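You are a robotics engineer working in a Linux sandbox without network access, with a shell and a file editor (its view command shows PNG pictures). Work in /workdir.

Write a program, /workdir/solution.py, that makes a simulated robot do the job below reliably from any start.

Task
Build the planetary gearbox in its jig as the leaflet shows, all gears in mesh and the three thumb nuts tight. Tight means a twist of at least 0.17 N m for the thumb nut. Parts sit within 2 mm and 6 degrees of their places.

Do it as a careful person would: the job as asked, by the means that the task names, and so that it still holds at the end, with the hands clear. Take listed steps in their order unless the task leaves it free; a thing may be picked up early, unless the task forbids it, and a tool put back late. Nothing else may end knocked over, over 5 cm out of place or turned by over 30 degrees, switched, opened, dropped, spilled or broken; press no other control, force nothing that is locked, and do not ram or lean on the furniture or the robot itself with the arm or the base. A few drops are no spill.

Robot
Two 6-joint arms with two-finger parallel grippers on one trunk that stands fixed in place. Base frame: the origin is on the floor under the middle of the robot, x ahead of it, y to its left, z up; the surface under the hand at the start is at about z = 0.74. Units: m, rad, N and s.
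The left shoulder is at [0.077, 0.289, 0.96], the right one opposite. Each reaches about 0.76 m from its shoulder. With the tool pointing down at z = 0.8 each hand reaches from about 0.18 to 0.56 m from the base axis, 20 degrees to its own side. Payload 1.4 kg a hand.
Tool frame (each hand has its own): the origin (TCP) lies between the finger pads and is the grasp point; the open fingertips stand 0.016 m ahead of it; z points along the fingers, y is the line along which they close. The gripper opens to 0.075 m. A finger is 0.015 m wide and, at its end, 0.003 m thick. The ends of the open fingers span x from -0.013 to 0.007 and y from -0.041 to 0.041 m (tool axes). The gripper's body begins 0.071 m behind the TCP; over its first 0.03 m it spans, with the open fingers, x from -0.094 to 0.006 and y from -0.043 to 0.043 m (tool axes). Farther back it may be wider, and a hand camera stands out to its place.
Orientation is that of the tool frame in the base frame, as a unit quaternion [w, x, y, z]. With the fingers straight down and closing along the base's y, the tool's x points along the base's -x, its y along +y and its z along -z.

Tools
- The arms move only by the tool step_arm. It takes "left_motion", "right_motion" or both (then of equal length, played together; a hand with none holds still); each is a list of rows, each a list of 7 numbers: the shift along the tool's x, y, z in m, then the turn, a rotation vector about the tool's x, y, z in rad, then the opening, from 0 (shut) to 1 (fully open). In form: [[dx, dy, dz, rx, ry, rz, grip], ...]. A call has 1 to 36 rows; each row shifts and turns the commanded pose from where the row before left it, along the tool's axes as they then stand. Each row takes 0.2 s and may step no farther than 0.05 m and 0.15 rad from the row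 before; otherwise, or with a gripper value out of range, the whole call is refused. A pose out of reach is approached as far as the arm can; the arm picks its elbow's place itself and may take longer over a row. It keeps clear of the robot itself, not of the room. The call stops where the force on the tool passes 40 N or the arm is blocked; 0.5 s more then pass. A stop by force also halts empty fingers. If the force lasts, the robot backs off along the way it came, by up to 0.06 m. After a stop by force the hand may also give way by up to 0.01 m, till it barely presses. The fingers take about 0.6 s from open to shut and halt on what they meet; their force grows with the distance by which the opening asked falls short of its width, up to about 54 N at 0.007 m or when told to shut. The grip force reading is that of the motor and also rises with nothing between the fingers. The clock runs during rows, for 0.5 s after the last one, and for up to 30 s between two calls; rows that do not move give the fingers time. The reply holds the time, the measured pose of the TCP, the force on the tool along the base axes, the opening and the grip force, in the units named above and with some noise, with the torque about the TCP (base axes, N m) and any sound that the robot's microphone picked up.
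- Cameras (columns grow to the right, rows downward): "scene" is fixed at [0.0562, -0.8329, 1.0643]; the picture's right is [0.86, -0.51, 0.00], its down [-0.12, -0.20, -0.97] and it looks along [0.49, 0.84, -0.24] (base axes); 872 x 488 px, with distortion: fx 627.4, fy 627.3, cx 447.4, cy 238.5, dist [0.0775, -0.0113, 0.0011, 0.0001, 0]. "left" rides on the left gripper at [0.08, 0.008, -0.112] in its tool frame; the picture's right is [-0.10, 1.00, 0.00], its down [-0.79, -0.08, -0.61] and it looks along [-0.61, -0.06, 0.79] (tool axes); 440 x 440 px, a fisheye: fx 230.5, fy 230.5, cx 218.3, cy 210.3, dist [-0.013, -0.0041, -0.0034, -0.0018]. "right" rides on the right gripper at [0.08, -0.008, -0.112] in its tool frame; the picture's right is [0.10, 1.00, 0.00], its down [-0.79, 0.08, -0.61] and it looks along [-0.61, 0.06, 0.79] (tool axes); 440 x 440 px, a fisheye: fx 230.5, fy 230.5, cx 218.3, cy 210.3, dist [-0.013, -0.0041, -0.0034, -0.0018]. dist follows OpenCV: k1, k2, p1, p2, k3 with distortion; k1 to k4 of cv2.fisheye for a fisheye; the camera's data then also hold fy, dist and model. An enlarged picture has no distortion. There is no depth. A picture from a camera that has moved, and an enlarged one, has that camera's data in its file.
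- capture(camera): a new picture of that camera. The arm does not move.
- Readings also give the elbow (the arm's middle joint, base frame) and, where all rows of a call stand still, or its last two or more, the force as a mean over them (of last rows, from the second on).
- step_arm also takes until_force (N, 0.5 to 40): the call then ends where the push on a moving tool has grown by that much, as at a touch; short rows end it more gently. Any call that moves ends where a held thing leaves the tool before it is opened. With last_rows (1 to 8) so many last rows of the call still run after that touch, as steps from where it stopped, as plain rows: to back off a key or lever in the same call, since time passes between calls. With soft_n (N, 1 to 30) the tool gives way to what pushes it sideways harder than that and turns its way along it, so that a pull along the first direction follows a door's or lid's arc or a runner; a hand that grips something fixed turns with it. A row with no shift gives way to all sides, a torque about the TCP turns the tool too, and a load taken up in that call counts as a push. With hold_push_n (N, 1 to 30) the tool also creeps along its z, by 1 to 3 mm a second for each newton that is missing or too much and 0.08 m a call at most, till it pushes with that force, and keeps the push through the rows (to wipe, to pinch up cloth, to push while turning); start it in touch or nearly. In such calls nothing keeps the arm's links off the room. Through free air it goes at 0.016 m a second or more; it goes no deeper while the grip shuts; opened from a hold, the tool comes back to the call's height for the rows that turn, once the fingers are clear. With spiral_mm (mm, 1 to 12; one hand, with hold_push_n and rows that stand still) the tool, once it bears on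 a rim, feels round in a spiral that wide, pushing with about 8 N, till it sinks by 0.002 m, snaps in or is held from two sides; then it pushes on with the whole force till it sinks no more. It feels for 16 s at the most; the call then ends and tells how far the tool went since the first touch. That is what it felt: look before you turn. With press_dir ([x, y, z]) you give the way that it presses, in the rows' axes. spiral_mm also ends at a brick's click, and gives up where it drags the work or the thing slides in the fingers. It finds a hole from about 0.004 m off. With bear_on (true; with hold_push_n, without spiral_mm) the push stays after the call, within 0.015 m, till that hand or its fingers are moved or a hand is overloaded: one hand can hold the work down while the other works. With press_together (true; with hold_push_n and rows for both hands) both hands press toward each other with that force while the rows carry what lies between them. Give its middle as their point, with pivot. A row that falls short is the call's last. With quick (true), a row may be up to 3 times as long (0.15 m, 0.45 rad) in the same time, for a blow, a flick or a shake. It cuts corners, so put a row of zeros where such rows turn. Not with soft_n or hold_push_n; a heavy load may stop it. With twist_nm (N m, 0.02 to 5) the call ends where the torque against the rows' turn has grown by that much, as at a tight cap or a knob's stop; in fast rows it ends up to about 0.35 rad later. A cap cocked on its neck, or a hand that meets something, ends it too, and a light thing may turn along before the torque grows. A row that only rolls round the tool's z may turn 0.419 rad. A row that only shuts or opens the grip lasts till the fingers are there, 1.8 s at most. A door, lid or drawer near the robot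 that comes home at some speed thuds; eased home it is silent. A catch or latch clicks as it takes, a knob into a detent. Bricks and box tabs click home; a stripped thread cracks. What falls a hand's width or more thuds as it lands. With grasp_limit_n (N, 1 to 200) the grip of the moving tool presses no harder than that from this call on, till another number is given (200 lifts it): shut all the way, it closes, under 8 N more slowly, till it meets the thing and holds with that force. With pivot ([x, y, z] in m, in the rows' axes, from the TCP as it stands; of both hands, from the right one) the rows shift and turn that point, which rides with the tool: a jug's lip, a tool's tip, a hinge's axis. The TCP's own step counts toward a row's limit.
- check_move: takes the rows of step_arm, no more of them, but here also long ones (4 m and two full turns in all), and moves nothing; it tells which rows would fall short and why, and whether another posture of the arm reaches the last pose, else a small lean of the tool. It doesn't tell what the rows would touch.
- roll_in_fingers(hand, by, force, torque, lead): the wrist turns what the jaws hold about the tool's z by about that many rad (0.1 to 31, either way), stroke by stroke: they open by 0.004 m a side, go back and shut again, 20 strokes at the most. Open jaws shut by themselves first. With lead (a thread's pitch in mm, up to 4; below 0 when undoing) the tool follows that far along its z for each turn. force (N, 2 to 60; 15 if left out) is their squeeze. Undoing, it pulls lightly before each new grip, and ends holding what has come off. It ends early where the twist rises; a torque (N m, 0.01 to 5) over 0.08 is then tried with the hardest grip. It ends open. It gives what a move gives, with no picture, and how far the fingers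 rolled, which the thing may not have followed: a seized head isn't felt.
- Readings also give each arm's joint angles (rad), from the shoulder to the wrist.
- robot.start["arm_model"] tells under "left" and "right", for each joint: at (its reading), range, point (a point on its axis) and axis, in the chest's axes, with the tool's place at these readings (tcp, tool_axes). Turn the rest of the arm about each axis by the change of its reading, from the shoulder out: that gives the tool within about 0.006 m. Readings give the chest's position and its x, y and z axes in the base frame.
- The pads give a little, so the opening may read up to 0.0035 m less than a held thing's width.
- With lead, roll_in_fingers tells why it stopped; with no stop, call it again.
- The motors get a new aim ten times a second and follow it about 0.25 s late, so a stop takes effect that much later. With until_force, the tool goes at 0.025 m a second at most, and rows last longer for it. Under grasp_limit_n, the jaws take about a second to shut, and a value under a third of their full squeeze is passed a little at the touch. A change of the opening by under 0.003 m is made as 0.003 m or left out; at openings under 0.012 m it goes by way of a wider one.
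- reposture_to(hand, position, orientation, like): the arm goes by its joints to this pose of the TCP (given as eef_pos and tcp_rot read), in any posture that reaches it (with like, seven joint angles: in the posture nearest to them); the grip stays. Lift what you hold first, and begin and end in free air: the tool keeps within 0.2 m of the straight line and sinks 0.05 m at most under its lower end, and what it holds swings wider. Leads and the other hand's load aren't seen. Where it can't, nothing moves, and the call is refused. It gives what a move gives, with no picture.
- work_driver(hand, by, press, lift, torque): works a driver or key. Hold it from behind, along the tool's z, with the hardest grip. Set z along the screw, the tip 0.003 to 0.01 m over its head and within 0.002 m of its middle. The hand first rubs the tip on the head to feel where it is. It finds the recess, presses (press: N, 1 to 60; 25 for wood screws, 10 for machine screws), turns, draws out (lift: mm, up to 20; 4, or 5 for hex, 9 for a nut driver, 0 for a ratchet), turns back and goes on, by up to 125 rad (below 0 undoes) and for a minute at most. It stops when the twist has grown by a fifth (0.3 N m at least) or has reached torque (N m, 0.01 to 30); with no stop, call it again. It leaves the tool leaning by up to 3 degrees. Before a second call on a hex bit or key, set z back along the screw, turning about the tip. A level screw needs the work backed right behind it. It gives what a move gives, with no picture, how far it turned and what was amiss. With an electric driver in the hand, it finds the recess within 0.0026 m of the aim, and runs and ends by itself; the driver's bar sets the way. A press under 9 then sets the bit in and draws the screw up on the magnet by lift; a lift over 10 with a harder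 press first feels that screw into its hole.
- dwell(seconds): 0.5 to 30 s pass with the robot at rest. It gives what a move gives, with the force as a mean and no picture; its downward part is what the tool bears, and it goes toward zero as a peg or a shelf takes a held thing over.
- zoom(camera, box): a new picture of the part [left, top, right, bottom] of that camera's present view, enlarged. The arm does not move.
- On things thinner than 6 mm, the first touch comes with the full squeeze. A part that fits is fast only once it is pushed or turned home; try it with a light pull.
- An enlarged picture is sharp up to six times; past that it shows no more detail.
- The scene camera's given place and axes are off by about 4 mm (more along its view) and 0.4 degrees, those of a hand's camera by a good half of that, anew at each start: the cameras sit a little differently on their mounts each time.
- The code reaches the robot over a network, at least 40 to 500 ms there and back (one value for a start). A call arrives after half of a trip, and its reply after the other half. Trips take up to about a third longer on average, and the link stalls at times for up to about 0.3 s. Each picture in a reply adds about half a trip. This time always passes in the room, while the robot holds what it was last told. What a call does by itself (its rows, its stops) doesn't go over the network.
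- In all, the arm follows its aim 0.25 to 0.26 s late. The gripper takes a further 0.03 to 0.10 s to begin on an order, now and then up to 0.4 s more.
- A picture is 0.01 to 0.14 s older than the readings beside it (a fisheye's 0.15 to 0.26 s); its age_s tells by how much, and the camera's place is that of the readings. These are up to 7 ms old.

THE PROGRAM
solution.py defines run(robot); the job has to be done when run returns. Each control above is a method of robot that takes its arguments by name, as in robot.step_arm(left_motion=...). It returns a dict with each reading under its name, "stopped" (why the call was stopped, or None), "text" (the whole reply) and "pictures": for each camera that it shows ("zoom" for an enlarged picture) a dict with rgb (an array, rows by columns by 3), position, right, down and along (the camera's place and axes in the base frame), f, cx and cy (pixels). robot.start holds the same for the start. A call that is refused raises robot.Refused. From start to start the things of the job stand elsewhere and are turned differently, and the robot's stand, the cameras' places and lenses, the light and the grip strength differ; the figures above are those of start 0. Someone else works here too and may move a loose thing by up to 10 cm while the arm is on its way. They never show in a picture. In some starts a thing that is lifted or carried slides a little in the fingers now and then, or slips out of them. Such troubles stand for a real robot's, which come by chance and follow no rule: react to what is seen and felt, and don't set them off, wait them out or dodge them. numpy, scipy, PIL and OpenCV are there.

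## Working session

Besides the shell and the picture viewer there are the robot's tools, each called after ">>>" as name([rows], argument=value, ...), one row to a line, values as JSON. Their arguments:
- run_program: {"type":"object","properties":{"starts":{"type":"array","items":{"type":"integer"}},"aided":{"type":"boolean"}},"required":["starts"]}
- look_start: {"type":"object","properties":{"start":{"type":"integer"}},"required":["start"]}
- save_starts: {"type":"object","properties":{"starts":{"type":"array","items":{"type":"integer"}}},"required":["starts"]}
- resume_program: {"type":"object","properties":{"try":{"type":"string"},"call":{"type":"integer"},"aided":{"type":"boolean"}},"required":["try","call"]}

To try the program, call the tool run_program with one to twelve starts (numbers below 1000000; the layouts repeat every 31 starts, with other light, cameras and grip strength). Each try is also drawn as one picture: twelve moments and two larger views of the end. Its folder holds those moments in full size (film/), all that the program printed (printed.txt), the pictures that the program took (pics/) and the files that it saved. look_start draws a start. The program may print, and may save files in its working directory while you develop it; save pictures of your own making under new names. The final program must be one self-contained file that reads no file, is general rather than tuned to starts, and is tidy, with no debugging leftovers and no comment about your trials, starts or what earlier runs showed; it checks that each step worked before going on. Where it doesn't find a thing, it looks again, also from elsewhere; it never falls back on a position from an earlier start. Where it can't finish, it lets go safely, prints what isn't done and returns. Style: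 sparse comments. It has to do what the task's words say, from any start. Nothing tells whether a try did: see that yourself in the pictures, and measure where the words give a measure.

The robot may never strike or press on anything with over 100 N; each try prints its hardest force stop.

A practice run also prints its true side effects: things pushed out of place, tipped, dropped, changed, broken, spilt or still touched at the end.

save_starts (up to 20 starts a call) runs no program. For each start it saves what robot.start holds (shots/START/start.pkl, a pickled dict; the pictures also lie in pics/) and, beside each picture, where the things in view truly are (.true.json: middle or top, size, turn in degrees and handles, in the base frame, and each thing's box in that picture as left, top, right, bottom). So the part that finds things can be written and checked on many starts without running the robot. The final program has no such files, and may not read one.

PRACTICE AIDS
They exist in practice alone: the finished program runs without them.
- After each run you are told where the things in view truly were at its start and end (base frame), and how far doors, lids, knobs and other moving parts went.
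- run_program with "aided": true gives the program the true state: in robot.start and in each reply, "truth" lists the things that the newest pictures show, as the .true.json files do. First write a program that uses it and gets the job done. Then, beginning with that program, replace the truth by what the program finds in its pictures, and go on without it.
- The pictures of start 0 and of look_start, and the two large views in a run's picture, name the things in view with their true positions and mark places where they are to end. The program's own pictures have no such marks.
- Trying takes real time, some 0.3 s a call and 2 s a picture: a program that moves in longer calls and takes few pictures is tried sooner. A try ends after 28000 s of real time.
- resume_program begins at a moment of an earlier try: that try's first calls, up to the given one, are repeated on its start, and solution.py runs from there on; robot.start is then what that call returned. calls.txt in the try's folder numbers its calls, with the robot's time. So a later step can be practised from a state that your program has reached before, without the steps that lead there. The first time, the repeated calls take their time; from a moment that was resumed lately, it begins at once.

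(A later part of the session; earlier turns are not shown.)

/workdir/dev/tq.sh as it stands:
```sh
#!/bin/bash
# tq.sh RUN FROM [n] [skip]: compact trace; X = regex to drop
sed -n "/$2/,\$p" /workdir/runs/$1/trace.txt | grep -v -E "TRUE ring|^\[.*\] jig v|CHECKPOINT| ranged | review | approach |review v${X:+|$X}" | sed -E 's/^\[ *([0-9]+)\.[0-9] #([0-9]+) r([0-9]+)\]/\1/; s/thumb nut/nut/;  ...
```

>>> run_program(starts=[0,4,5,12,21,24,7,13,14,15,16,17], aided=true)

```text
start 0: the program ran to its end; ended at 1602 s after 1121 calls; force stops 0; side effects: none; picture: runs/023_start0/film.png
truly, at the start (base frame, m): output bearing middle [0.363, -0.307, 0.758], turned -96.0 degrees; output carrier middle [0.615, -0.1, 0.772], turned 86.0 degrees; middle carrier middle [0.48, -0.227, 0.77], turned -110.0 degrees; middle sun gear middle [0.373, 0.047, 0.768], turned 140.0 degrees; input sun gear middle [0.388, -0.019, 0.77], turned 109.0 degrees; planet gear middle [0.445, 0.346, 0.746], turned -27.0 degrees; planet gear middle [0.505, 0.306, 0.76], turned 88.0 degrees; planet gear middle [0.397, 0.248, 0.76], turned 176.0 degrees; planet gear middle [0.384, 0.31, 0.76], turned 31.0 degrees; planet gear middle [0.454, 0.265, 0.76], turned 156.0 degrees; planet gear middle [0.435, 0.132, 0.76], turned 73.0 degrees; ring gear middle [0.61, 0.285, 0.764], turned 135.0 degrees; ring gear middle [0.556, 0.119, 0.764], turned -94.0 degrees; gearbox spider middle [0.563, -0.308, 0.767], turned -82.0 degrees; hand crank middle [0.409, -0.158, 0.768], turned 48.0 degrees; thumb nut middle [0.369, -0.39, 0.75], turned 114.0 degrees
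truly, at the end (base frame, m): output bearing middle [0.507, -0.032, 0.776], turned -93.0 degrees; middle carrier middle [0.506, -0.027, 0.806], turned 5.0 degrees; middle sun gear middle [0.507, -0.032, 0.799], turned -175.0 degrees; input sun gear middle [0.507, -0.032, 0.819], turned 97.0 degrees; planet gear middle [0.487, -0.047, 0.809], turned 49.0 degrees; planet gear middle [0.528, -0.042, 0.791], turned 20.0 degrees; planet gear middle [0.528, -0.043, 0.809], turned -130.0 degrees; planet gear middle [0.504, -0.008, 0.809], turned -99.0 degrees; planet gear middle [0.504, -0.008, 0.791], turned 170.0 degrees; planet gear middle [0.487, -0.046, 0.791], turned 52.0 degrees; ring gear middle [0.5, -0.029, 0.807], turned 65.0 degrees; ring gear middle [0.513, -0.028, 0.788], turned -55.0 degrees; gearbox spider middle [0.495, -0.027, 0.82], turned 65.0 degrees; hand crank middle [0.409, -0.157, 0.768], turned 48.0 degrees; thumb nut middle [0.549, -0.002, 0.833], turned -13.0 degrees; thumb nut middle [0.459, -0.011, 0.83], turned -64.0 degrees
Stopped: a thumb nut cannot be gripped. Not done: thumb nut, crank.

start 4: the program ran to its end; ended at 1624 s after 982 calls; force stops 0; side effects: none; picture: runs/023_start4/film.png
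truly, at the start (base frame, m): output bearing middle [0.456, 0.102, 0.758], turned 152.0 degrees; output carrier middle [0.601, -0.152, 0.772], turned 65.0 degrees; middle carrier middle [0.48, -0.277, 0.77], turned -110.0 degrees; middle sun gear middle [0.376, -0.161, 0.768], turned 25.0 degrees; input sun gear middle [0.389, -0.476, 0.751], turned 177.0 degrees; planet gear middle [0.375, -0.096, 0.76], turned 56.0 degrees; planet gear middle [0.513, 0.196, 0.76], turned -85.0 degrees; planet gear middle [0.436, 0.024, 0.76], turned -117.0 degrees; planet gear middle [0.382, 0.258, 0.76], turned 19.0 degrees; planet gear middle [0.326, 0.03, 0.746], turned 163.0 degrees; planet gear middle [0.49, 0.278, 0.753], turned -112.0 degrees; ring gear middle [0.612, 0.212, 0.764], turned 156.0 degrees; ring gear middle [0.556, 0.069, 0.764], turned -94.0 degrees; gearbox spider middle [0.563, -0.358, 0.767], turned -82.0 degrees; hand crank middle [0.526, -0.452, 0.754], turned -166.0 degrees; thumb nut middle [0.467, -0.426, 0.761], turned -60.0 degrees
truly, at the end (base frame, m): output bearing middle [0.489, -0.081, 0.776], turned 167.0 degrees; output carrier middle [0.483, -0.078, 0.778], turned 67.0 degrees; middle carrier middle [0.493, -0.078, 0.806], turned -59.0 degrees; middle sun gear middle [0.488, -0.081, 0.799], turned 2.0 degrees; input sun gear middle [0.489, -0.081, 0.819], turned -147.0 degrees; planet gear middle [0.508, -0.066, 0.791], turned 29.0 degrees; planet gear middle [0.489, -0.105, 0.809], turned -167.0 degrees; planet gear middle [0.492, -0.105, 0.791], turned 177.0 degrees; planet gear middle [0.509, -0.068, 0.809], turned -18.0 degrees; planet gear middle [0.466, -0.071, 0.791], turned 87.0 degrees; planet gear middle [0.467, -0.069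, 0.809], turned 132.0 degrees; ring gear middle [0.485, -0.088, 0.807], turned 150.0 degrees; ring gear middle [0.496, -0.081, 0.788], turned -90.0 degrees; gearbox spider middle [0.482, -0.069, 0.82], turned 30.0 degrees; hand crank middle [0.477, -0.088, 0.839], turned -147.0 degrees; thumb nut middle [0.462, -0.125, 0.83], turned 5.0 degrees
The gearbox is built and its thumb nuts are tight.

start 5: the program ran to its end; ended at 1967 s after 1427 calls; force stops 0; side effects: none; picture: runs/023_start5/film.png
truly, at the start (base frame, m): output bearing middle [0.469, -0.159, 0.758], turned 144.0 degrees; output carrier middle [0.685, -0.109, 0.772], turned 34.0 degrees; middle carrier middle [0.58, -0.177, 0.77], turned -110.0 degrees; middle sun gear middle [0.418, -0.28, 0.75], turned -158.0 degrees; input sun gear middle [0.486, 0.08, 0.77], turned -121.0 degrees; planet gear middle [0.448, 0.235, 0.754], turned -28.0 degrees; planet gear middle [0.553, 0.166, 0.76], turned -86.0 degrees; planet gear middle [0.597, 0.366, 0.76], turned -101.0 degrees; planet gear middle [0.52, 0.275, 0.76], turned -23.0 degrees; planet gear middle [0.524, 0.393, 0.746], turned 166.0 degrees; planet gear middle [0.466, 0.377, 0.754], turned 90.0 degrees; ring gear middle [0.723, 0.301, 0.764], turned -174.0 degrees; ring gear middle [0.656, 0.169, 0.764], turned -94.0 degrees; gearbox spider middle [0.663, -0.258, 0.767], turned -82.0 degrees; hand crank middle [0.535, -0.295, 0.768], turned 116.0 degrees; thumb nut middle [0.462, 0.015, 0.761], turned -59.0 degrees
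truly, at the end (base frame, m): output bearing middle [0.59, 0.023, 0.776], turned 163.0 degrees; middle carrier middle [0.593, 0.017, 0.806], turned -154.0 degrees; middle sun gear middle [0.59, 0.023, 0.799], turned 145.0 degrees; input sun gear middle [0.59, 0.022, 0.819], turned -46.0 degrees; planet gear middle [0.604, 0.042, 0.809], turned -7.0 degrees; planet gear middle [0.578, 0.002, 0.791], turned -74.0 degrees; planet gear middle [0.601, 0.001, 0.809], turned -157.0 degrees; planet gear middle [0.614, 0.022, 0.791], turned -104.0 degrees; planet gear middle [0.566, 0.024, 0.809], turned 172.0 degrees; planet gear middle [0.578, 0.044, 0.791], turned -73.0 degrees; ring gear middle [0.586, 0.016, 0.807], turned 150.0 degrees; ring gear middle [0.598, 0.022, 0.788], turned -90.0 degrees; gearbox spider middle [0.584, 0.034, 0.82], turned 30.0 degrees; hand crank middle [0.577, 0.019, 0.839], turned -166.0 degrees; thumb nut middle [0.565, 0.068, 0.83], turned -29.0 degrees; thumb nut middle [0.564, -0.022, 0.83], turned 176.0 degrees
The gearbox is built and its thumb nuts are tight.

start 12: the program ran to its end; ended at 1572 s after 1094 calls; force stops 0; side effects: none; picture: runs/023_start12/film.png
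truly, at the start (base frame, m): output bearing middle [0.356, 0.007, 0.758], turned -28.0 degrees; output carrier middle [0.616, -0.007, 0.772], turned -77.0 degrees; middle carrier middle [0.48, -0.177, 0.77], turned -110.0 degrees; middle sun gear middle [0.453, -0.256, 0.768], turned 168.0 degrees; input sun gear middle [0.312, -0.286, 0.751], turned 145.0 degrees; planet gear middle [0.465, 0.331, 0.76], turned -40.0 degrees; planet gear middle [0.459, 0.255, 0.76], turned 55.0 degrees; planet gear middle [0.435, 0.149, 0.76], turned -157.0 degrees; planet gear middle [0.352, 0.393, 0.746], turned 136.0 degrees; planet gear middle [0.378, 0.168, 0.76], turned 137.0 degrees; planet gear middle [0.582, 0.397, 0.746], turned 11.0 degrees; ring gear middle [0.556, 0.306, 0.764], turned -84.0 degrees; ring gear middle [0.556, 0.169, 0.764], turned -94.0 degrees; gearbox spider middle [0.563, -0.258, 0.767], turned -82.0 degrees; hand crank middle [0.471, -0.349, 0.761], turned -143.0 degrees; thumb nut middle [0.364, -0.208, 0.761], turned 164.0 degrees
truly, at the end (base frame, m): output bearing middle [0.49, 0.019, 0.776], turned -67.0 degrees; output carrier middle [0.496, 0.022, 0.778], turned -60.0 degrees; middle carrier middle [0.496, 0.022, 0.806], turned -58.0 degrees; middle sun gear middle [0.491, 0.019, 0.799], turned -179.0 degrees; input sun gear middle [0.491, 0.019, 0.819], turned 99.0 degrees; planet gear middle [0.47, 0.03, 0.809], turned -80.0 degrees; planet gear middle [0.491, -0.005, 0.809], turned -171.0 degrees; planet gear middle [0.511, 0.032, 0.809], turned -140.0 degrees; planet gear middle [0.511, 0.031, 0.791], turned 74.0 degrees; planet gear middle [0.49, -0.005, 0.791], turned -47.0 degrees; ring gear middle [0.498, 0.019, 0.788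], turned -90.0 degrees; ring gear middle [0.498, 0.019, 0.807], turned -90.0 degrees; gearbox spider middle [0.504, 0.019, 0.82], turned -90.0 degrees; hand crank middle [0.503, 0.014, 0.839], turned -21.0 degrees; thumb nut middle [0.542, 0.019, 0.83], turned -176.0 degrees; thumb nut middle [0.465, 0.065, 0.83], turned 5.0 degrees
The gearbox is built and its thumb nuts are tight.

start 21: the program ran to its end; ended at 1675 s after 1097 calls; force stops 0; side effects: none; picture: runs/023_start21/film.png
truly, at the start (base frame, m): output bearing middle [0.497, -0.495, 0.744], turned 63.0 degrees; output carrier middle [0.653, -0.212, 0.772], turned 108.0 degrees; middle carrier middle [0.53, -0.327, 0.77], turned -110.0 degrees; middle sun gear middle [0.488, 0.033, 0.768], turned 168.0 degrees; input sun gear middle [0.446, -0.219, 0.77], turned -143.0 degrees; planet gear middle [0.443, 0.239, 0.746], turned -131.0 degrees; planet gear middle [0.508, 0.105, 0.76], turned 96.0 degrees; planet gear middle [0.408, 0.04, 0.76], turned -86.0 degrees; planet gear middle [0.559, 0.121, 0.76], turned 27.0 degrees; planet gear middle [0.427, -0.158, 0.76], turned -109.0 degrees; planet gear middle [0.392, -0.054, 0.753], turned 91.0 degrees; ring gear middle [0.554, 0.224, 0.764], turned -17.0 degrees; ring gear middle [0.606, 0.019, 0.764], turned -94.0 degrees; gearbox spider middle [0.613, -0.408, 0.767], turned -82.0 degrees; hand crank middle [0.515, -0.438, 0.768], turned 55.0 degrees; thumb nut middle [0.436, -0.489, 0.752], turned 117.0 degrees
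truly, at the end (base frame, m): output carrier middle [0.534, -0.131, 0.778], turned 96.0 degrees; middle carrier middle [0.546, -0.131, 0.806], turned -100.0 degrees; middle sun gear middle [0.54, -0.13, 0.799], turned 82.0 degrees; input sun gear middle [0.54, -0.13, 0.819], turned -98.0 degrees; planet gear middle [0.564, -0.134, 0.809], turned 155.0 degrees; planet gear middle [0.554, -0.15, 0.791], turned 3.0 degrees; planet gear middle [0.55, -0.109, 0.791], turned -56.0 degrees; planet gear middle [0.525, -0.149, 0.809], turned 3.0 degrees; planet gear middle [0.516, -0.133, 0.791], turned -117.0 degrees; planet gear middle [0.532, -0.108, 0.809], turned 125.0 degrees; ring gear middle [0.548, -0.13, 0.807], turned -90.0 degrees; ring gear middle [0.548, -0.13, 0.788], turned -90.0 degrees; gearbox spider middle [0.533, -0.119, 0.82], turned 30.0 degrees; hand crank middle [0.552, -0.125, 0.839], turned 22.0 degrees; thumb nut middle [0.592, -0.13, 0.83], turned -179.0 degrees; thumb nut middle [0.514, -0.085, 0.83], turned 79.0 degrees
The gearbox is built and its thumb nuts are tight.

start 24: the program ran to its end; ended at 1860 s after 1227 calls; force stops 0; side effects: none; picture: runs/023_start24/film.png
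truly, at the start (base frame, m): output bearing middle [0.398, -0.104, 0.752], turned -80.0 degrees; output carrier middle [0.639, -0.163, 0.773], turned 104.0 degrees; middle carrier middle [0.53, -0.227, 0.77], turned -110.0 degrees; middle sun gear middle [0.439, -0.28, 0.768], turned 80.0 degrees; input sun gear middle [0.354, -0.214, 0.751], turned 73.0 degrees; planet gear middle [0.433, 0.308, 0.76], turned -175.0 degrees; planet gear middle [0.394, 0.203, 0.753], turned -90.0 degrees; planet gear middle [0.415, 0.02, 0.76], turned 143.0 degrees; planet gear middle [0.408, 0.256, 0.76], turned 74.0 degrees; planet gear middle [0.496, 0.339, 0.746], turned -20.0 degrees; planet gear middle [0.393, 0.135, 0.752], turned 53.0 degrees; ring gear middle [0.681, 0.267, 0.763], turned 36.0 degrees; ring gear middle [0.61, 0.128, 0.764], turned 0.0 degrees; gearbox spider middle [0.613, -0.308, 0.767], turned -82.0 degrees; hand crank middle [0.499, -0.329, 0.768], turned 31.0 degrees; thumb nut middle [0.542, -0.406, 0.747], turned 117.0 degrees
truly, at the end (base frame, m): output bearing middle [0.541, -0.03, 0.776], turned 37.0 degrees; output carrier middle [0.535, -0.03, 0.778], turned 85.0 degrees; middle carrier middle [0.545, -0.026, 0.806], turned -48.0 degrees; middle sun gear middle [0.541, -0.03, 0.799], turned 11.0 degrees; input sun gear middle [0.541, -0.03, 0.819], turned -40.0 degrees; planet gear middle [0.559, -0.014, 0.809], turned 79.0 degrees; planet gear middle [0.517, -0.028, 0.791], turned 114.0 degrees; planet gear middle [0.518, -0.023, 0.809], turned -12.0 degrees; planet gear middle [0.546, -0.054, 0.809], turned 169.0 degrees; planet gear middle [0.555, -0.011, 0.791], turned -65.0 degrees; ring gear middle [0.537, -0.037, 0.807], turned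 150.0 degrees; ring gear middle [0.537, -0.023, 0.788], turned 30.0 degrees; gearbox spider middle [0.535, -0.019, 0.82], turned 30.0 degrees; hand crank middle [0.553, -0.026, 0.839], turned 20.0 degrees; thumb nut middle [0.515, -0.075, 0.83], turned 155.0 degrees; thumb nut middle [0.515, 0.015, 0.83], turned 47.0 degrees
The gearbox is built and its thumb nuts are tight.

start 7: the program ran to its end; ended at 1553 s after 1083 calls; force stops 0; side effects: none; picture: runs/023_start7/film.png
truly, at the start (base frame, m): output bearing middle [0.55, -0.399, 0.758], turned 39.0 degrees; output carrier middle [0.645, -0.283, 0.772], turned 123.0 degrees; middle carrier middle [0.53, -0.327, 0.77], turned -110.0 degrees; middle sun gear middle [0.416, -0.081, 0.768], turned 12.0 degrees; input sun gear middle [0.499, -0.404, 0.77], turned -136.0 degrees; planet gear middle [0.479, 0.066, 0.76], turned -90.0 degrees; planet gear middle [0.444, 0.215, 0.76], turned 34.0 degrees; planet gear middle [0.419, -0.026, 0.76], turned -32.0 degrees; planet gear middle [0.546, 0.246, 0.746], turned -163.0 degrees; planet gear middle [0.52, -0.002, 0.76], turned -16.0 degrees; planet gear middle [0.397, 0.049, 0.753], turned -25.0 degrees; ring gear middle [0.606, 0.156, 0.764], turned -84.0 degrees; ring gear middle [0.606, 0.019, 0.764], turned -94.0 degrees; gearbox spider middle [0.613, -0.408, 0.767], turned -82.0 degrees; hand crank middle [0.392, -0.259, 0.763], turned 173.0 degrees; thumb nut middle [0.442, -0.143, 0.761], turned 62.0 degrees
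truly, at the end (base frame, m): output bearing middle [0.54, -0.131, 0.776], turned 51.0 degrees; output carrier middle [0.537, -0.135, 0.778], turned 143.0 degrees; middle carrier middle [0.543, -0.126, 0.806], turned -25.0 degrees; middle sun gear middle [0.541, -0.131, 0.799], turned 34.0 degrees; input sun gear middle [0.541, -0.131, 0.819], turned -128.0 degrees; planet gear middle [0.565, -0.134, 0.791], turned -152.0 degrees; planet gear middle [0.551, -0.109, 0.809], turned 34.0 degrees; planet gear middle [0.526, -0.15, 0.791], turned -33.0 degrees; planet gear middle [0.555, -0.15, 0.809], turned -147.0 degrees; planet gear middle [0.531, -0.109, 0.791], turned -122.0 degrees; planet gear middle [0.517, -0.133, 0.809], turned -147.0 degrees; ring gear middle [0.548, -0.131, 0.807], turned -90.0 degrees; ring gear middle [0.548, -0.131, 0.788], turned -90.0 degrees; gearbox spider middle [0.534, -0.119, 0.82], turned 30.0 degrees; hand crank middle [0.549, -0.121, 0.839], turned 52.0 degrees; thumb nut middle [0.514, -0.175, 0.83], turned 49.0 degrees
The gearbox is built and its thumb nuts are tight.

start 13: the program ran to its end; ended at 2182 s after 1219 calls; force stops 0; side effects: none; picture: runs/023_start13/film.png
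truly, at the start (base frame, m): output bearing middle [0.465, -0.142, 0.758], turned 33.0 degrees; output carrier middle [0.706, -0.153, 0.772], turned -85.0 degrees; middle carrier middle [0.58, -0.277, 0.77], turned -110.0 degrees; middle sun gear middle [0.461, -0.281, 0.768], turned 157.0 degrees; input sun gear middle [0.535, -0.451, 0.756], turned -72.0 degrees; planet gear middle [0.444, 0.169, 0.754], turned 90.0 degrees; planet gear middle [0.447, 0.034, 0.754], turned -103.0 degrees; planet gear middle [0.494, -0.201, 0.76], turned -173.0 degrees; planet gear middle [0.554, 0.024, 0.76], turned 2.0 degrees; planet gear middle [0.562, 0.17, 0.76], turned -98.0 degrees; planet gear middle [0.515, 0.292, 0.746], turned -23.0 degrees; ring gear middle [0.661, 0.294, 0.759], turned -23.0 degrees; ring gear middle [0.656, 0.069, 0.764], turned -94.0 degrees; gearbox spider middle [0.663, -0.358, 0.767], turned -82.0 degrees; hand crank middle [0.463, -0.05, 0.768], turned 34.0 degrees; thumb nut middle [0.464, -0.335, 0.761], turned 73.0 degrees
truly, at the end (base frame, m): output bearing middle [0.589, -0.08, 0.776], turned 60.0 degrees; output carrier middle [0.595, -0.08, 0.778], turned -93.0 degrees; middle carrier middle [0.595, -0.078, 0.806], turned -67.0 degrees; middle sun gear middle [0.59, -0.08, 0.799], turned 172.0 degrees; input sun gear middle [0.59, -0.08, 0.819], turned 4.0 degrees; planet gear middle [0.587, -0.104, 0.809], turned -4.0 degrees; planet gear middle [0.612, -0.071, 0.809], turned 116.0 degrees; planet gear middle [0.577, -0.1, 0.791], turned -162.0 degrees; planet gear middle [0.614, -0.081, 0.791], turned 18.0 degrees; planet gear middle [0.57, -0.066, 0.809], turned -6.0 degrees; ring gear middle [0.597, -0.081, 0.788], turned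 -90.0 degrees; ring gear middle [0.597, -0.08, 0.807], turned -91.0 degrees; gearbox spider middle [0.583, -0.069, 0.82], turned 30.0 degrees; hand crank middle [0.603, -0.08, 0.839], turned 3.0 degrees; thumb nut middle [0.563, -0.125, 0.83], turned 101.0 degrees; thumb nut middle [0.564, -0.035, 0.83], turned -80.0 degrees
The gearbox is built and its thumb nuts are tight.

start 14: the program ran to its end; ended at 1818 s after 1042 calls; force stops 0; side effects: none; picture: runs/023_start14/film.png
truly, at the start (base frame, m): output bearing middle [0.448, -0.199, 0.758], turned 2.0 degrees; output carrier middle [0.57, -0.057, 0.773], turned 164.0 degrees; middle carrier middle [0.48, -0.127, 0.77], turned -110.0 degrees; middle sun gear middle [0.379, -0.003, 0.768], turned -161.0 degrees; input sun gear middle [0.518, -0.299, 0.756], turned 148.0 degrees; planet gear middle [0.467, 0.374, 0.76], turned 95.0 degrees; planet gear middle [0.376, 0.082, 0.76], turned -93.0 degrees; planet gear middle [0.46, 0.232, 0.76], turned 146.0 degrees; planet gear middle [0.416, 0.43, 0.753], turned 157.0 degrees; planet gear middle [0.37, 0.263, 0.76], turned -77.0 degrees; planet gear middle [0.391, 0.192, 0.76], turned -63.0 degrees; ring gear middle [0.592, 0.392, 0.764], turned 50.0 degrees; ring gear middle [0.556, 0.219, 0.764], turned -94.0 degrees; gearbox spider middle [0.563, -0.208, 0.767], turned -82.0 degrees; hand crank middle [0.402, -0.311, 0.754], turned 21.0 degrees; thumb nut middle [0.345, -0.218, 0.75], turned 75.0 degrees
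truly, at the end (base frame, m): output bearing middle [0.491, 0.07, 0.776], turned 47.0 degrees; middle carrier middle [0.494, 0.065, 0.806], turned -146.0 degrees; middle sun gear middle [0.491, 0.069, 0.799], turned -148.0 degrees; input sun gear middle [0.491, 0.069, 0.819], turned 166.0 degrees; planet gear middle [0.467, 0.068, 0.809], turned 65.0 degrees; planet gear middle [0.467, 0.066, 0.791], turned -121.0 degrees; planet gear middle [0.502, 0.091, 0.809], turned 125.0 degrees; planet gear middle [0.504, 0.049, 0.809], turned -175.0 degrees; planet gear middle [0.5, 0.092, 0.791], turned 57.0 degrees; ring gear middle [0.487, 0.076, 0.807], turned 30.0 degrees; ring gear middle [0.487, 0.063, 0.788], turned 150.0 degrees; gearbox spider middle [0.504, 0.069, 0.82], turned -90.0 degrees; hand crank middle [0.5, 0.079, 0.839], turned 46.0 degrees; thumb nut middle [0.543, 0.069, 0.83], turned 176.0 degrees; thumb nut middle [0.465, 0.025, 0.83], turned 1.0 degrees; thumb nut middle [0.465, 0.115, 0.83], turned -35.0 degrees
The gearbox is built and its thumb nuts are tight.

start 15: the program ran to its end; ended at 1779 s after 1300 calls; force stops 0; side effects: none; picture: runs/023_start15/film.png
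truly, at the start (base frame, m): output bearing middle [0.501, 0.156, 0.758], turned -71.0 degrees; output carrier middle [0.71, -0.033, 0.772], turned -118.0 degrees; middle carrier middle [0.58, -0.177, 0.77], turned -110.0 degrees; middle sun gear middle [0.58, -0.079, 0.768], turned -116.0 degrees; input sun gear middle [0.498, -0.126, 0.77], turned -132.0 degrees; planet gear middle [0.499, 0.398, 0.746], turned -131.0 degrees; planet gear middle [0.508, 0.204, 0.76], turned -174.0 degrees; planet gear middle [0.495, -0.059, 0.76], turned 99.0 degrees; planet gear middle [0.524, 0.318, 0.76], turned -134.0 degrees; planet gear middle [0.444, -0.029, 0.753], turned -70.0 degrees; planet gear middle [0.466, 0.038, 0.76], turned -50.0 degrees; ring gear middle [0.632, 0.365, 0.764], turned -21.0 degrees; ring gear middle [0.656, 0.169, 0.764], turned -94.0 degrees; gearbox spider middle [0.663, -0.258, 0.767], turned -82.0 degrees; hand crank middle [0.558, -0.291, 0.768], turned -89.0 degrees; thumb nut middle [0.483, -0.343, 0.747], turned 21.0 degrees
truly, at the end (base frame, m): output bearing middle [0.588, 0.021, 0.776], turned -151.0 degrees; middle carrier middle [0.592, 0.025, 0.806], turned -40.0 degrees; middle sun gear middle [0.588, 0.021, 0.799], turned -159.0 degrees; input sun gear middle [0.588, 0.021, 0.819], turned -160.0 degrees; planet gear middle [0.596, -0.002, 0.791], turned -147.0 degrees; planet gear middle [0.565, 0.025, 0.809], turned -115.0 degrees; planet gear middle [0.564, 0.025, 0.791], turned 126.0 degrees; planet gear middle [0.596, -0.002, 0.809], turned -117.0 degrees; planet gear middle [0.604, 0.039, 0.809], turned 4.0 degrees; planet gear middle [0.603, 0.039, 0.791], turned -56.0 degrees; ring gear middle [0.596, 0.021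, 0.788], turned -90.0 degrees; ring gear middle [0.596, 0.021, 0.807], turned -90.0 degrees; gearbox spider middle [0.582, 0.032, 0.82], turned 30.0 degrees; hand crank middle [0.586, 0.008, 0.839], turned -100.0 degrees; thumb nut middle [0.563, 0.066, 0.83], turned -12.0 degrees; thumb nut middle [0.562, -0.024, 0.83], turned 102.0 degrees
The gearbox is built and its thumb nuts are tight.

start 16: the program ran to its end; ended at 1502 s after 1093 calls; force stops 0; side effects: none; picture: runs/023_start16/film.png
truly, at the start (base frame, m): output bearing middle [0.465, -0.092, 0.758], turned -90.0 degrees; output carrier middle [0.6, -0.043, 0.772], turned 57.0 degrees; middle carrier middle [0.48, -0.177, 0.77], turned -110.0 degrees; middle sun gear middle [0.368, -0.001, 0.768], turned 73.0 degrees; input sun gear middle [0.512, -0.086, 0.77], turned -2.0 degrees; planet gear middle [0.446, 0.385, 0.753], turned 0.0 degrees; planet gear middle [0.429, 0.235, 0.76], turned -25.0 degrees; planet gear middle [0.387, 0.174, 0.76], turned -23.0 degrees; planet gear middle [0.44, 0.311, 0.76], turned 67.0 degrees; planet gear middle [0.366, 0.344, 0.76], turned -31.0 degrees; planet gear middle [0.509, 0.396, 0.746], turned 86.0 degrees; ring gear middle [0.556, 0.306, 0.764], turned -84.0 degrees; ring gear middle [0.556, 0.169, 0.764], turned -94.0 degrees; gearbox spider middle [0.563, -0.258, 0.767], turned -82.0 degrees; hand crank middle [0.454, -0.3, 0.768], turned 3.0 degrees; thumb nut middle [0.344, -0.11, 0.75], turned -25.0 degrees
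truly, at the end (base frame, m): output bearing middle [0.49, 0.02, 0.776], turned -68.0 degrees; middle carrier middle [0.494, 0.024, 0.806], turned -41.0 degrees; middle sun gear middle [0.49, 0.02, 0.799], turned 18.0 degrees; input sun gear middle [0.49, 0.02, 0.819], turned 15.0 degrees; planet gear middle [0.498, -0.003, 0.809], turned -143.0 degrees; planet gear middle [0.508, 0.036, 0.791], turned 52.0 degrees; planet gear middle [0.467, 0.025, 0.809], turned 37.0 degrees; planet gear middle [0.506, 0.038, 0.809], turned 66.0 degrees; planet gear middle [0.495, -0.003, 0.791], turned 19.0 degrees; planet gear middle [0.467, 0.028, 0.791], turned 51.0 degrees; ring gear middle [0.498, 0.02, 0.807], turned -90.0 degrees; ring gear middle [0.498, 0.02, 0.788], turned -90.0 degrees; gearbox spider middle [0.483, 0.031, 0.82], turned 30.0 degrees; hand crank middle [0.503, 0.023, 0.839], turned 15.0 degrees; thumb nut middle [0.542, 0.02, 0.83], turned -179.0 degrees; thumb nut middle [0.464, 0.065, 0.83], turned -78.0 degrees
The gearbox is built and its thumb nuts are tight.

start 17: the program ran to its end; ended at 1718 s after 1041 calls; force stops 0; side effects: none; picture: runs/023_start17/film.png
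truly, at the start (base frame, m): output bearing middle [0.307, -0.237, 0.758], turned -116.0 degrees; output carrier middle [0.519, -0.243, 0.772], turned 113.0 degrees; middle carrier middle [0.43, -0.327, 0.77], turned -110.0 degrees; middle sun gear middle [0.33, -0.16, 0.768], turned 119.0 degrees; input sun gear middle [0.426, -0.456, 0.77], turned 170.0 degrees; planet gear middle [0.558, 0.138, 0.76], turned 38.0 degrees; planet gear middle [0.309, 0.235, 0.746], turned -99.0 degrees; planet gear middle [0.507, 0.132, 0.76], turned -67.0 degrees; planet gear middle [0.409, 0.213, 0.76], turned -179.0 degrees; planet gear middle [0.332, 0.148, 0.76], turned 102.0 degrees; planet gear middle [0.364, -0.026, 0.76], turned -93.0 degrees; ring gear middle [0.509, 0.24, 0.76], turned 160.0 degrees; ring gear middle [0.507, 0.047, 0.764], turned 3.0 degrees; gearbox spider middle [0.513, -0.408, 0.767], turned -82.0 degrees; hand crank middle [0.371, -0.418, 0.768], turned 82.0 degrees; thumb nut middle [0.33, -0.308, 0.761], turned -33.0 degrees
truly, at the end (base frame, m): output bearing middle [0.443, -0.13, 0.776], turned 157.0 degrees; output carrier middle [0.438, -0.133, 0.778], turned 120.0 degrees; middle carrier middle [0.448, -0.132, 0.806], turned -118.0 degrees; middle sun gear middle [0.443, -0.13, 0.799], turned -178.0 degrees; input sun gear middle [0.443, -0.13, 0.819], turned 157.0 degrees; planet gear middle [0.464, -0.141, 0.809], turned 9.0 degrees; planet gear middle [0.443, -0.106, 0.791], turned -76.0 degrees; planet gear middle [0.442, -0.106, 0.809], turned -111.0 degrees; planet gear middle [0.423, -0.142, 0.809], turned -169.0 degrees; planet gear middle [0.464, -0.142, 0.791], turned 74.0 degrees; planet gear middle [0.422, -0.142,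 0.791], turned -106.0 degrees; ring gear middle [0.439, -0.137, 0.807], turned 149.0 degrees; ring gear middle [0.439, -0.123, 0.788], turned 29.0 degrees; gearbox spider middle [0.456, -0.13, 0.82], turned -91.0 degrees; hand crank middle [0.441, -0.117, 0.839], turned 97.0 degrees; thumb nut middle [0.416, -0.175, 0.83], turned -52.0 degrees
The gearbox is built and its thumb nuts are tight.
```

```bash
cd /workdir; dev/tq.sh 023_start0 "=== STEP 16" 120 | grep -v "TRUE \(planet\|middle\|input\|output\)" | cut -c1-260
```

```text
1207 === STEP 16 nut
1207 PICK nut right lean 11 in part 28 tilt 39 w 24.20 slack 0.90
1214 id v397 nut OK edge 0.61 col 0.81 n 459 tilt 36 [-123.6 -357.5 -23.1] low 744.3
1219 lower [-0.3 0.8 16.7 0.2 0.0 -0.0] -> [0.1 0.9 -0.3 0.1 -0.1 -0.0] F [-2.0 0.2 1.1]
1220 picked width 23.5 [0.4 0.7 -0.7 0.2 0.0 -0.0] [0.8 0.7 1.0]
1220 goal [52.0 0.0 50.9 -25.7] drop 0.00 lean 28 slack 0.73
1220 TRUE nut [57.9 15.3 70.4] yaw -106 tilt 0
1228 held v401 nut edge 0.46 width 23.5 change [-1.2 0.2 1.5 0.3 0.5 0.3]
1228 goal [52.0 0.0 50.9 -25.7] drop 0.00 lean 28 slack 0.77
1228 TRUE nut [55.5 14.1 62.1] yaw -105 tilt 0
1231 TRUE nut [56.5 14.1 64.1] yaw -104 tilt 1
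1233 TRUE nut [55.4 16.1 59.1] yaw -105 tilt 0
1236 lower [-0.2 0.8 3.1 0.2 -0.3 0.3] -> [-0.3 0.7 0.9 0.3 -0.5 0.3] F [-0.8 -0.5 4.4]
1236 held v406 nut edge 0.52 width 23.5 change [0.3 0.1 0.9 0.6 1.3 1.1]
1236 on course [-0.5 0.9 0.6 -0.6 0.1 -1.1]
1240 lower [-0.6 1.3 0.7 -0.6 0.1 -1.1] -> [-0.2 0.9 0.8 0.1 -0.3 -0.0] F [0.1 0.4 4.2]
1243 orbit -80 got -79 [1.6 1.2 5.9] F [-4.0 -1.9 3.8] twist 0.095 w 23.5
1243 release tilt 1 lean 30
1246 id v409 nut OK edge 0.62 col 0.88 n 445 tilt 0 [51.7 0.5 58.0] low 827.5
1246 PLACED nut [-0.2 0.5 -0.3 -0.0 -0.7 -2.2]
1246 SCREW right pitch 35 range 96 -40 [52.0 0.0 50.9]
1254 NUT v413 0.57 z 50.64 [0.5 -0.0] tilt 0.4 jig [491.7 -43.5]
1265 orbit -136 got -135 [-3.2 1.4 4.1] F [-6.0 -3.3 3.0] twist 0.095 w 23.2
1270 NUT v416 0.54 z 49.31 [-0.6 -0.2] tilt 0.2 jig [492.4 -43.8]
1280 orbit -136 got -135 [-2.0 3.7 4.5] F [-6.4 -1.3 4.4] twist 0.127 w 23.8
1286 JIG JUMP v418 edge 0.72 n 477 change [-6.6 1.5 -0.8 -0.3 0.4 0.0]
1286 NUT v419 0.20 z 49.51 [-0.0 0.1] tilt 0.7 jig [494.6 -42.7]
1292 TRUE gearbox spider [19.4 46.4 46.8] yaw 10 tilt 4
1292 TRUE nut [69.3 15.8 64.6] yaw 129 tilt 4
1296 orbit -136 got -137 [18.7 7.6 20.7] F [-2.6 0.7 14.8] twist 0.099 w 23.2
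1296 TRUE gearbox spider [2.5 42.9 45.8] yaw 13 tilt 4
1296 TRUE nut [54.3 13.4 59.7] yaw 133 tilt 4
1301 NO JIG v420 edge 0.11 n 302 change None
1301 NO JIG v421 edge 0.17 n 474 change None
1301 NO SIDE VIEW
1301 NUT v422 0.10 z 47.90 [-0.2 -0.0] tilt 0.7 jig [494.6 -42.7]
1306 TRUE gearbox spider [45.9 66.1 48.6] yaw -34 tilt 2
1306 TRUE nut [62.5 8.6 60.7] yaw -3 tilt 2
1310 orbit -136 got -137 [10.8 2.9 10.0] F [-2.3 -3.5 6.8] twist 0.014 w 24.0
1310 TRUE gearbox spider [32.8 66.8 47.6] yaw -30 tilt 6
1310 TRUE nut [50.5 9.3 60.7] yaw 1 tilt 6
1315 NO JIG v423 edge 0.10 n 281 change None
1315 NO JIG v424 edge 0.15 n 483 change None
1315 NO SIDE VIEW
1315 TRUE gearbox spider [31.9 63.7 46.7] yaw -31 tilt 6
1315 TRUE nut [49.5 6.2 59.7] yaw 1 tilt 6
1315 NUT v425 0.10 z 48.99 [0.1 -0.0] tilt 0.7 jig [494.6 -42.7]
1320 TRUE gearbox spider [33.9 62.8 47.6] yaw -29 tilt 6
1320 TRUE nut [52.5 6.3 60.7] yaw 2 tilt 6
```

```bash
cd /workdir; cat src/k_nuts.py
```

```text
# ---------------------------------------------------------------- the thumb nuts

NUT_SEAT, NUT_WIDTH, NUT_OPEN = 44.6 * MM, 23.4 * MM, 37 * MM
THREAD = 1 * MM / (2 * np.pi)
TWIST_STOP = 0.22      # N m: ends a fast stroke
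TIGHT = 0.33           # N m as read, of which up to 0.1 is the joints' friction


def nut_hold(pitch):
    """The tool's pose in a nut's axes with the pads on its knob."""
    R = pointing(0, pitch)
    touch = pad_points() @ R.T
    lift = 4.2 * MM - touch[:, 2].min()
    return pose(R, (-touch[touch[:, 2] + lift < NUT.top, 0].mean(), 0, lift))


class Fitter(Builder):
    def __init__(self, robot):
        super().__init__(robot)
        self.due, self.strokes = [], 0

    def stroke_plan(self, nut):
        """The arm and grasp that turn a nut farthest at a time, and the first and last heading of a stroke."""
        relief, options = self.relief(nut), []
        seated = pose(p=apply(self.jig, np.r_[nut.T[:2, 3], NUT_SEAT]))
        for arm, pitch in itertools.product(self.arms, np.arange(7, 57, 7) * DEG):
            headings = np.arctan2(*(seated[:3, 3] - arm.shoulder)[1::-1]) + np.arange(-104, 105, 4) * DEG
            Ts = seated @ spin(headings) @ nut_hold(pitch)
            ok = (arm.slack(Ts) > 0.12) & (arm.slack(raised(Ts, 0.04)) > 0.04) & [self.leaves_room(arm, T) for T in Ts]
            ok[ok] = relief.hand_clearance(Ts[ok], NUT_OPEN + 4 * MM) > 1 * MM
            for low, high in np.flatnonzero(np.diff(np.r_[0, ok, 0])).reshape(-1, 2):
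                first, last = headings[high - 1], headings[low]
                options.append((first - last - 1.5 * pitch + 0.2 * (arm is self.busy), arm, nut_hold(pitch), first, last))
        if not options:
            raise Trouble('a thumb nut is out of reach')
        return max(options, key=lambda o: o[0])[1:]

    def gauge(self, arm, nut):
        """Sees how high a nut stands on its stud."""
        side = self.observe(arm)
        views = [arm.look(apply(self.jig, nut.middle), 0.022)] + [side] * bool(side)
        covers = [self.hidden(view, arm, [nut], base=True) for view in views]
        starts = [raised(self.jig @ nut.T, h * MM) @ spin(a * DEG) for h in (0.7, -0.7) for a in (0, 9, 17)]
        best = max((fit(views, nut.mesh, T, leeway(0.4, 1, 10, 1.5), (9, 5, 3), covers) for T in starts), key=lambda f: f.score)
        if best.score > 0.3:
            nut.T[2, 3] = np.clip((inv(self.jig) @ best.T)[2, 3], NUT_SEAT - 0.5 * MM, STUD_TOP - 3 * MM)
        return best.score > 0.3

    def tighten(self, arm, axis, room):
        """Turns a gripped nut in small steps until it is tight; False if it turns freely or the room runs out."""
        twists = []
        for _ in range(min(int(room / (2.5 * DEG)), 24)):
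            arm.orbit(axis, -2.5 * DEG, ease=False)
            twists.append((arm.torque + np.cross(arm.pose[:3, 3] - axis, arm.force))[2])
            if min(twists[-2:]) > TIGHT - 0.04 and np.mean(twists[-2:]) > TIGHT and len(twists) > 1:
                return True
            if len(twists) > 5 and np.mean(twists[-3:]) < 0.11:
                break
        return False

    def screw(self, nut):
        """Runs a nut down stroke by stroke and tightens it."""
        arm, hold, first, last = self.stroke_plan(nut)
        middle, down = (first + last) / 2, nut.T[2, 3] < NUT_SEAT + 1 * MM

        def axis():
            return apply(self.jig, nut.T[:3, 3])

        def tool(heading):
            return pose(about(EZ, heading), axis()) @ hold

        def heading():
            return middle + wrap(yaw_of(arm.goal @ inv(hold)) - middle)

        start = min(first, middle + 30 * DEG) if down else first
        arm.opening = NUT_OPEN
        self.travel(arm, raised(tool(start), 0.018))
        while self.strokes < 130:
            self.strokes += 1
            seen, height = self.gauge(arm, nut), nut.T[2, 3] - NUT_SEAT
            arm.line(tool(start), 0.008, ease=False, until_force=15)
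            arm.settle(tool(start), 0.8 * MM, 1.2 * MM)
            arm.grip(0, SQUEEZE)
            if abs(arm.width - NUT_WIDTH) > 3 * MM:
                self.let_go(arm)
                if height > 4.5 * MM and not seen:
                    self.due = []
                    self.lose(nut, axis())
                raise Trouble('a thumb nut cannot be gripped')
            if down and height < 2 * MM and self.tighten(arm, axis(), start - last):
                return self.let_go(arm)
            press = (4 if height > 5 * MM else 1.5) * MM
            arm.orbit(axis(), last - heading(), press, turn=0.145, ease=False, twist_nm=TWIST_STOP)
            nut.T[2, 3] -= 0.8 * THREAD * (start - heading())
            down = bool(arm.stopped) and height < 2.5 * MM
            start = min(first, max(heading(), middle) + 30 * DEG) if down else first
            arm.grip(NUT_OPEN, wait=False)
            arm.line(tool(heading()), ease=False, wait=False)
            arm.orbit(axis(), start - heading(), turn=0.145)
        self.let_go(arm)
        raise Defeat('a thumb nut does not get tight')

    @staticmethod
    def let_go(arm):
        arm.grip(NUT_OPEN, wait=False)
        arm.line(raised(arm.goal, 0.03), 0.012)

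    def attempt(self, step, limit):
        """A nut's step is done once the nut is tight; after the last one, the others are tried again."""
        if not self.due:
            if not super().attempt(step, limit):
                return False
            nuts = [p for p in self.built if p.kind is NUT] if step.kind is NUT else []
            self.due = nuts[::-1] if len(nuts) == KIT[NUT] else nuts[-1:]
        while self.due:
            self.screw(self.due[0])
            self.due.pop(0)
        return True


# ---------------------------------------------------------------- the job

def stand_back(fitter):
    """Puts down whatever is held and takes both hands away."""
    for arm in sorted(fitter.arms, key=lambda arm: arm is not fitter.busy):
        for _ in range(3):
            try:
                if arm.load:
                    fitter.set_down(arm)
                fitter.park(arm, arm.home)
            except Trouble as trouble:
                print('While standing back: %s.' % trouble)


def run(robot):
    fitter, left = Fitter(robot), list(STEPS)
    try:
        for arm in fitter.arms:
            if not any(fitter.learn_arm(arm) for _ in range(3)):
                raise Defeat('the %s camera does not show the jig and the fingers well enough' % arm.name)
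        fitter.survey(KIT)
        while left:
            fitter.put_in(left[0])
            left.pop(0)
        print('The gearbox is built and its thumb nuts are tight.')
    except (Trouble, Defeat) as trouble:
        print('Stopped: %s. Not done: %s.' % (trouble, ', '.join(step.kind.name for step in left)))
    stand_back(fitter)
```

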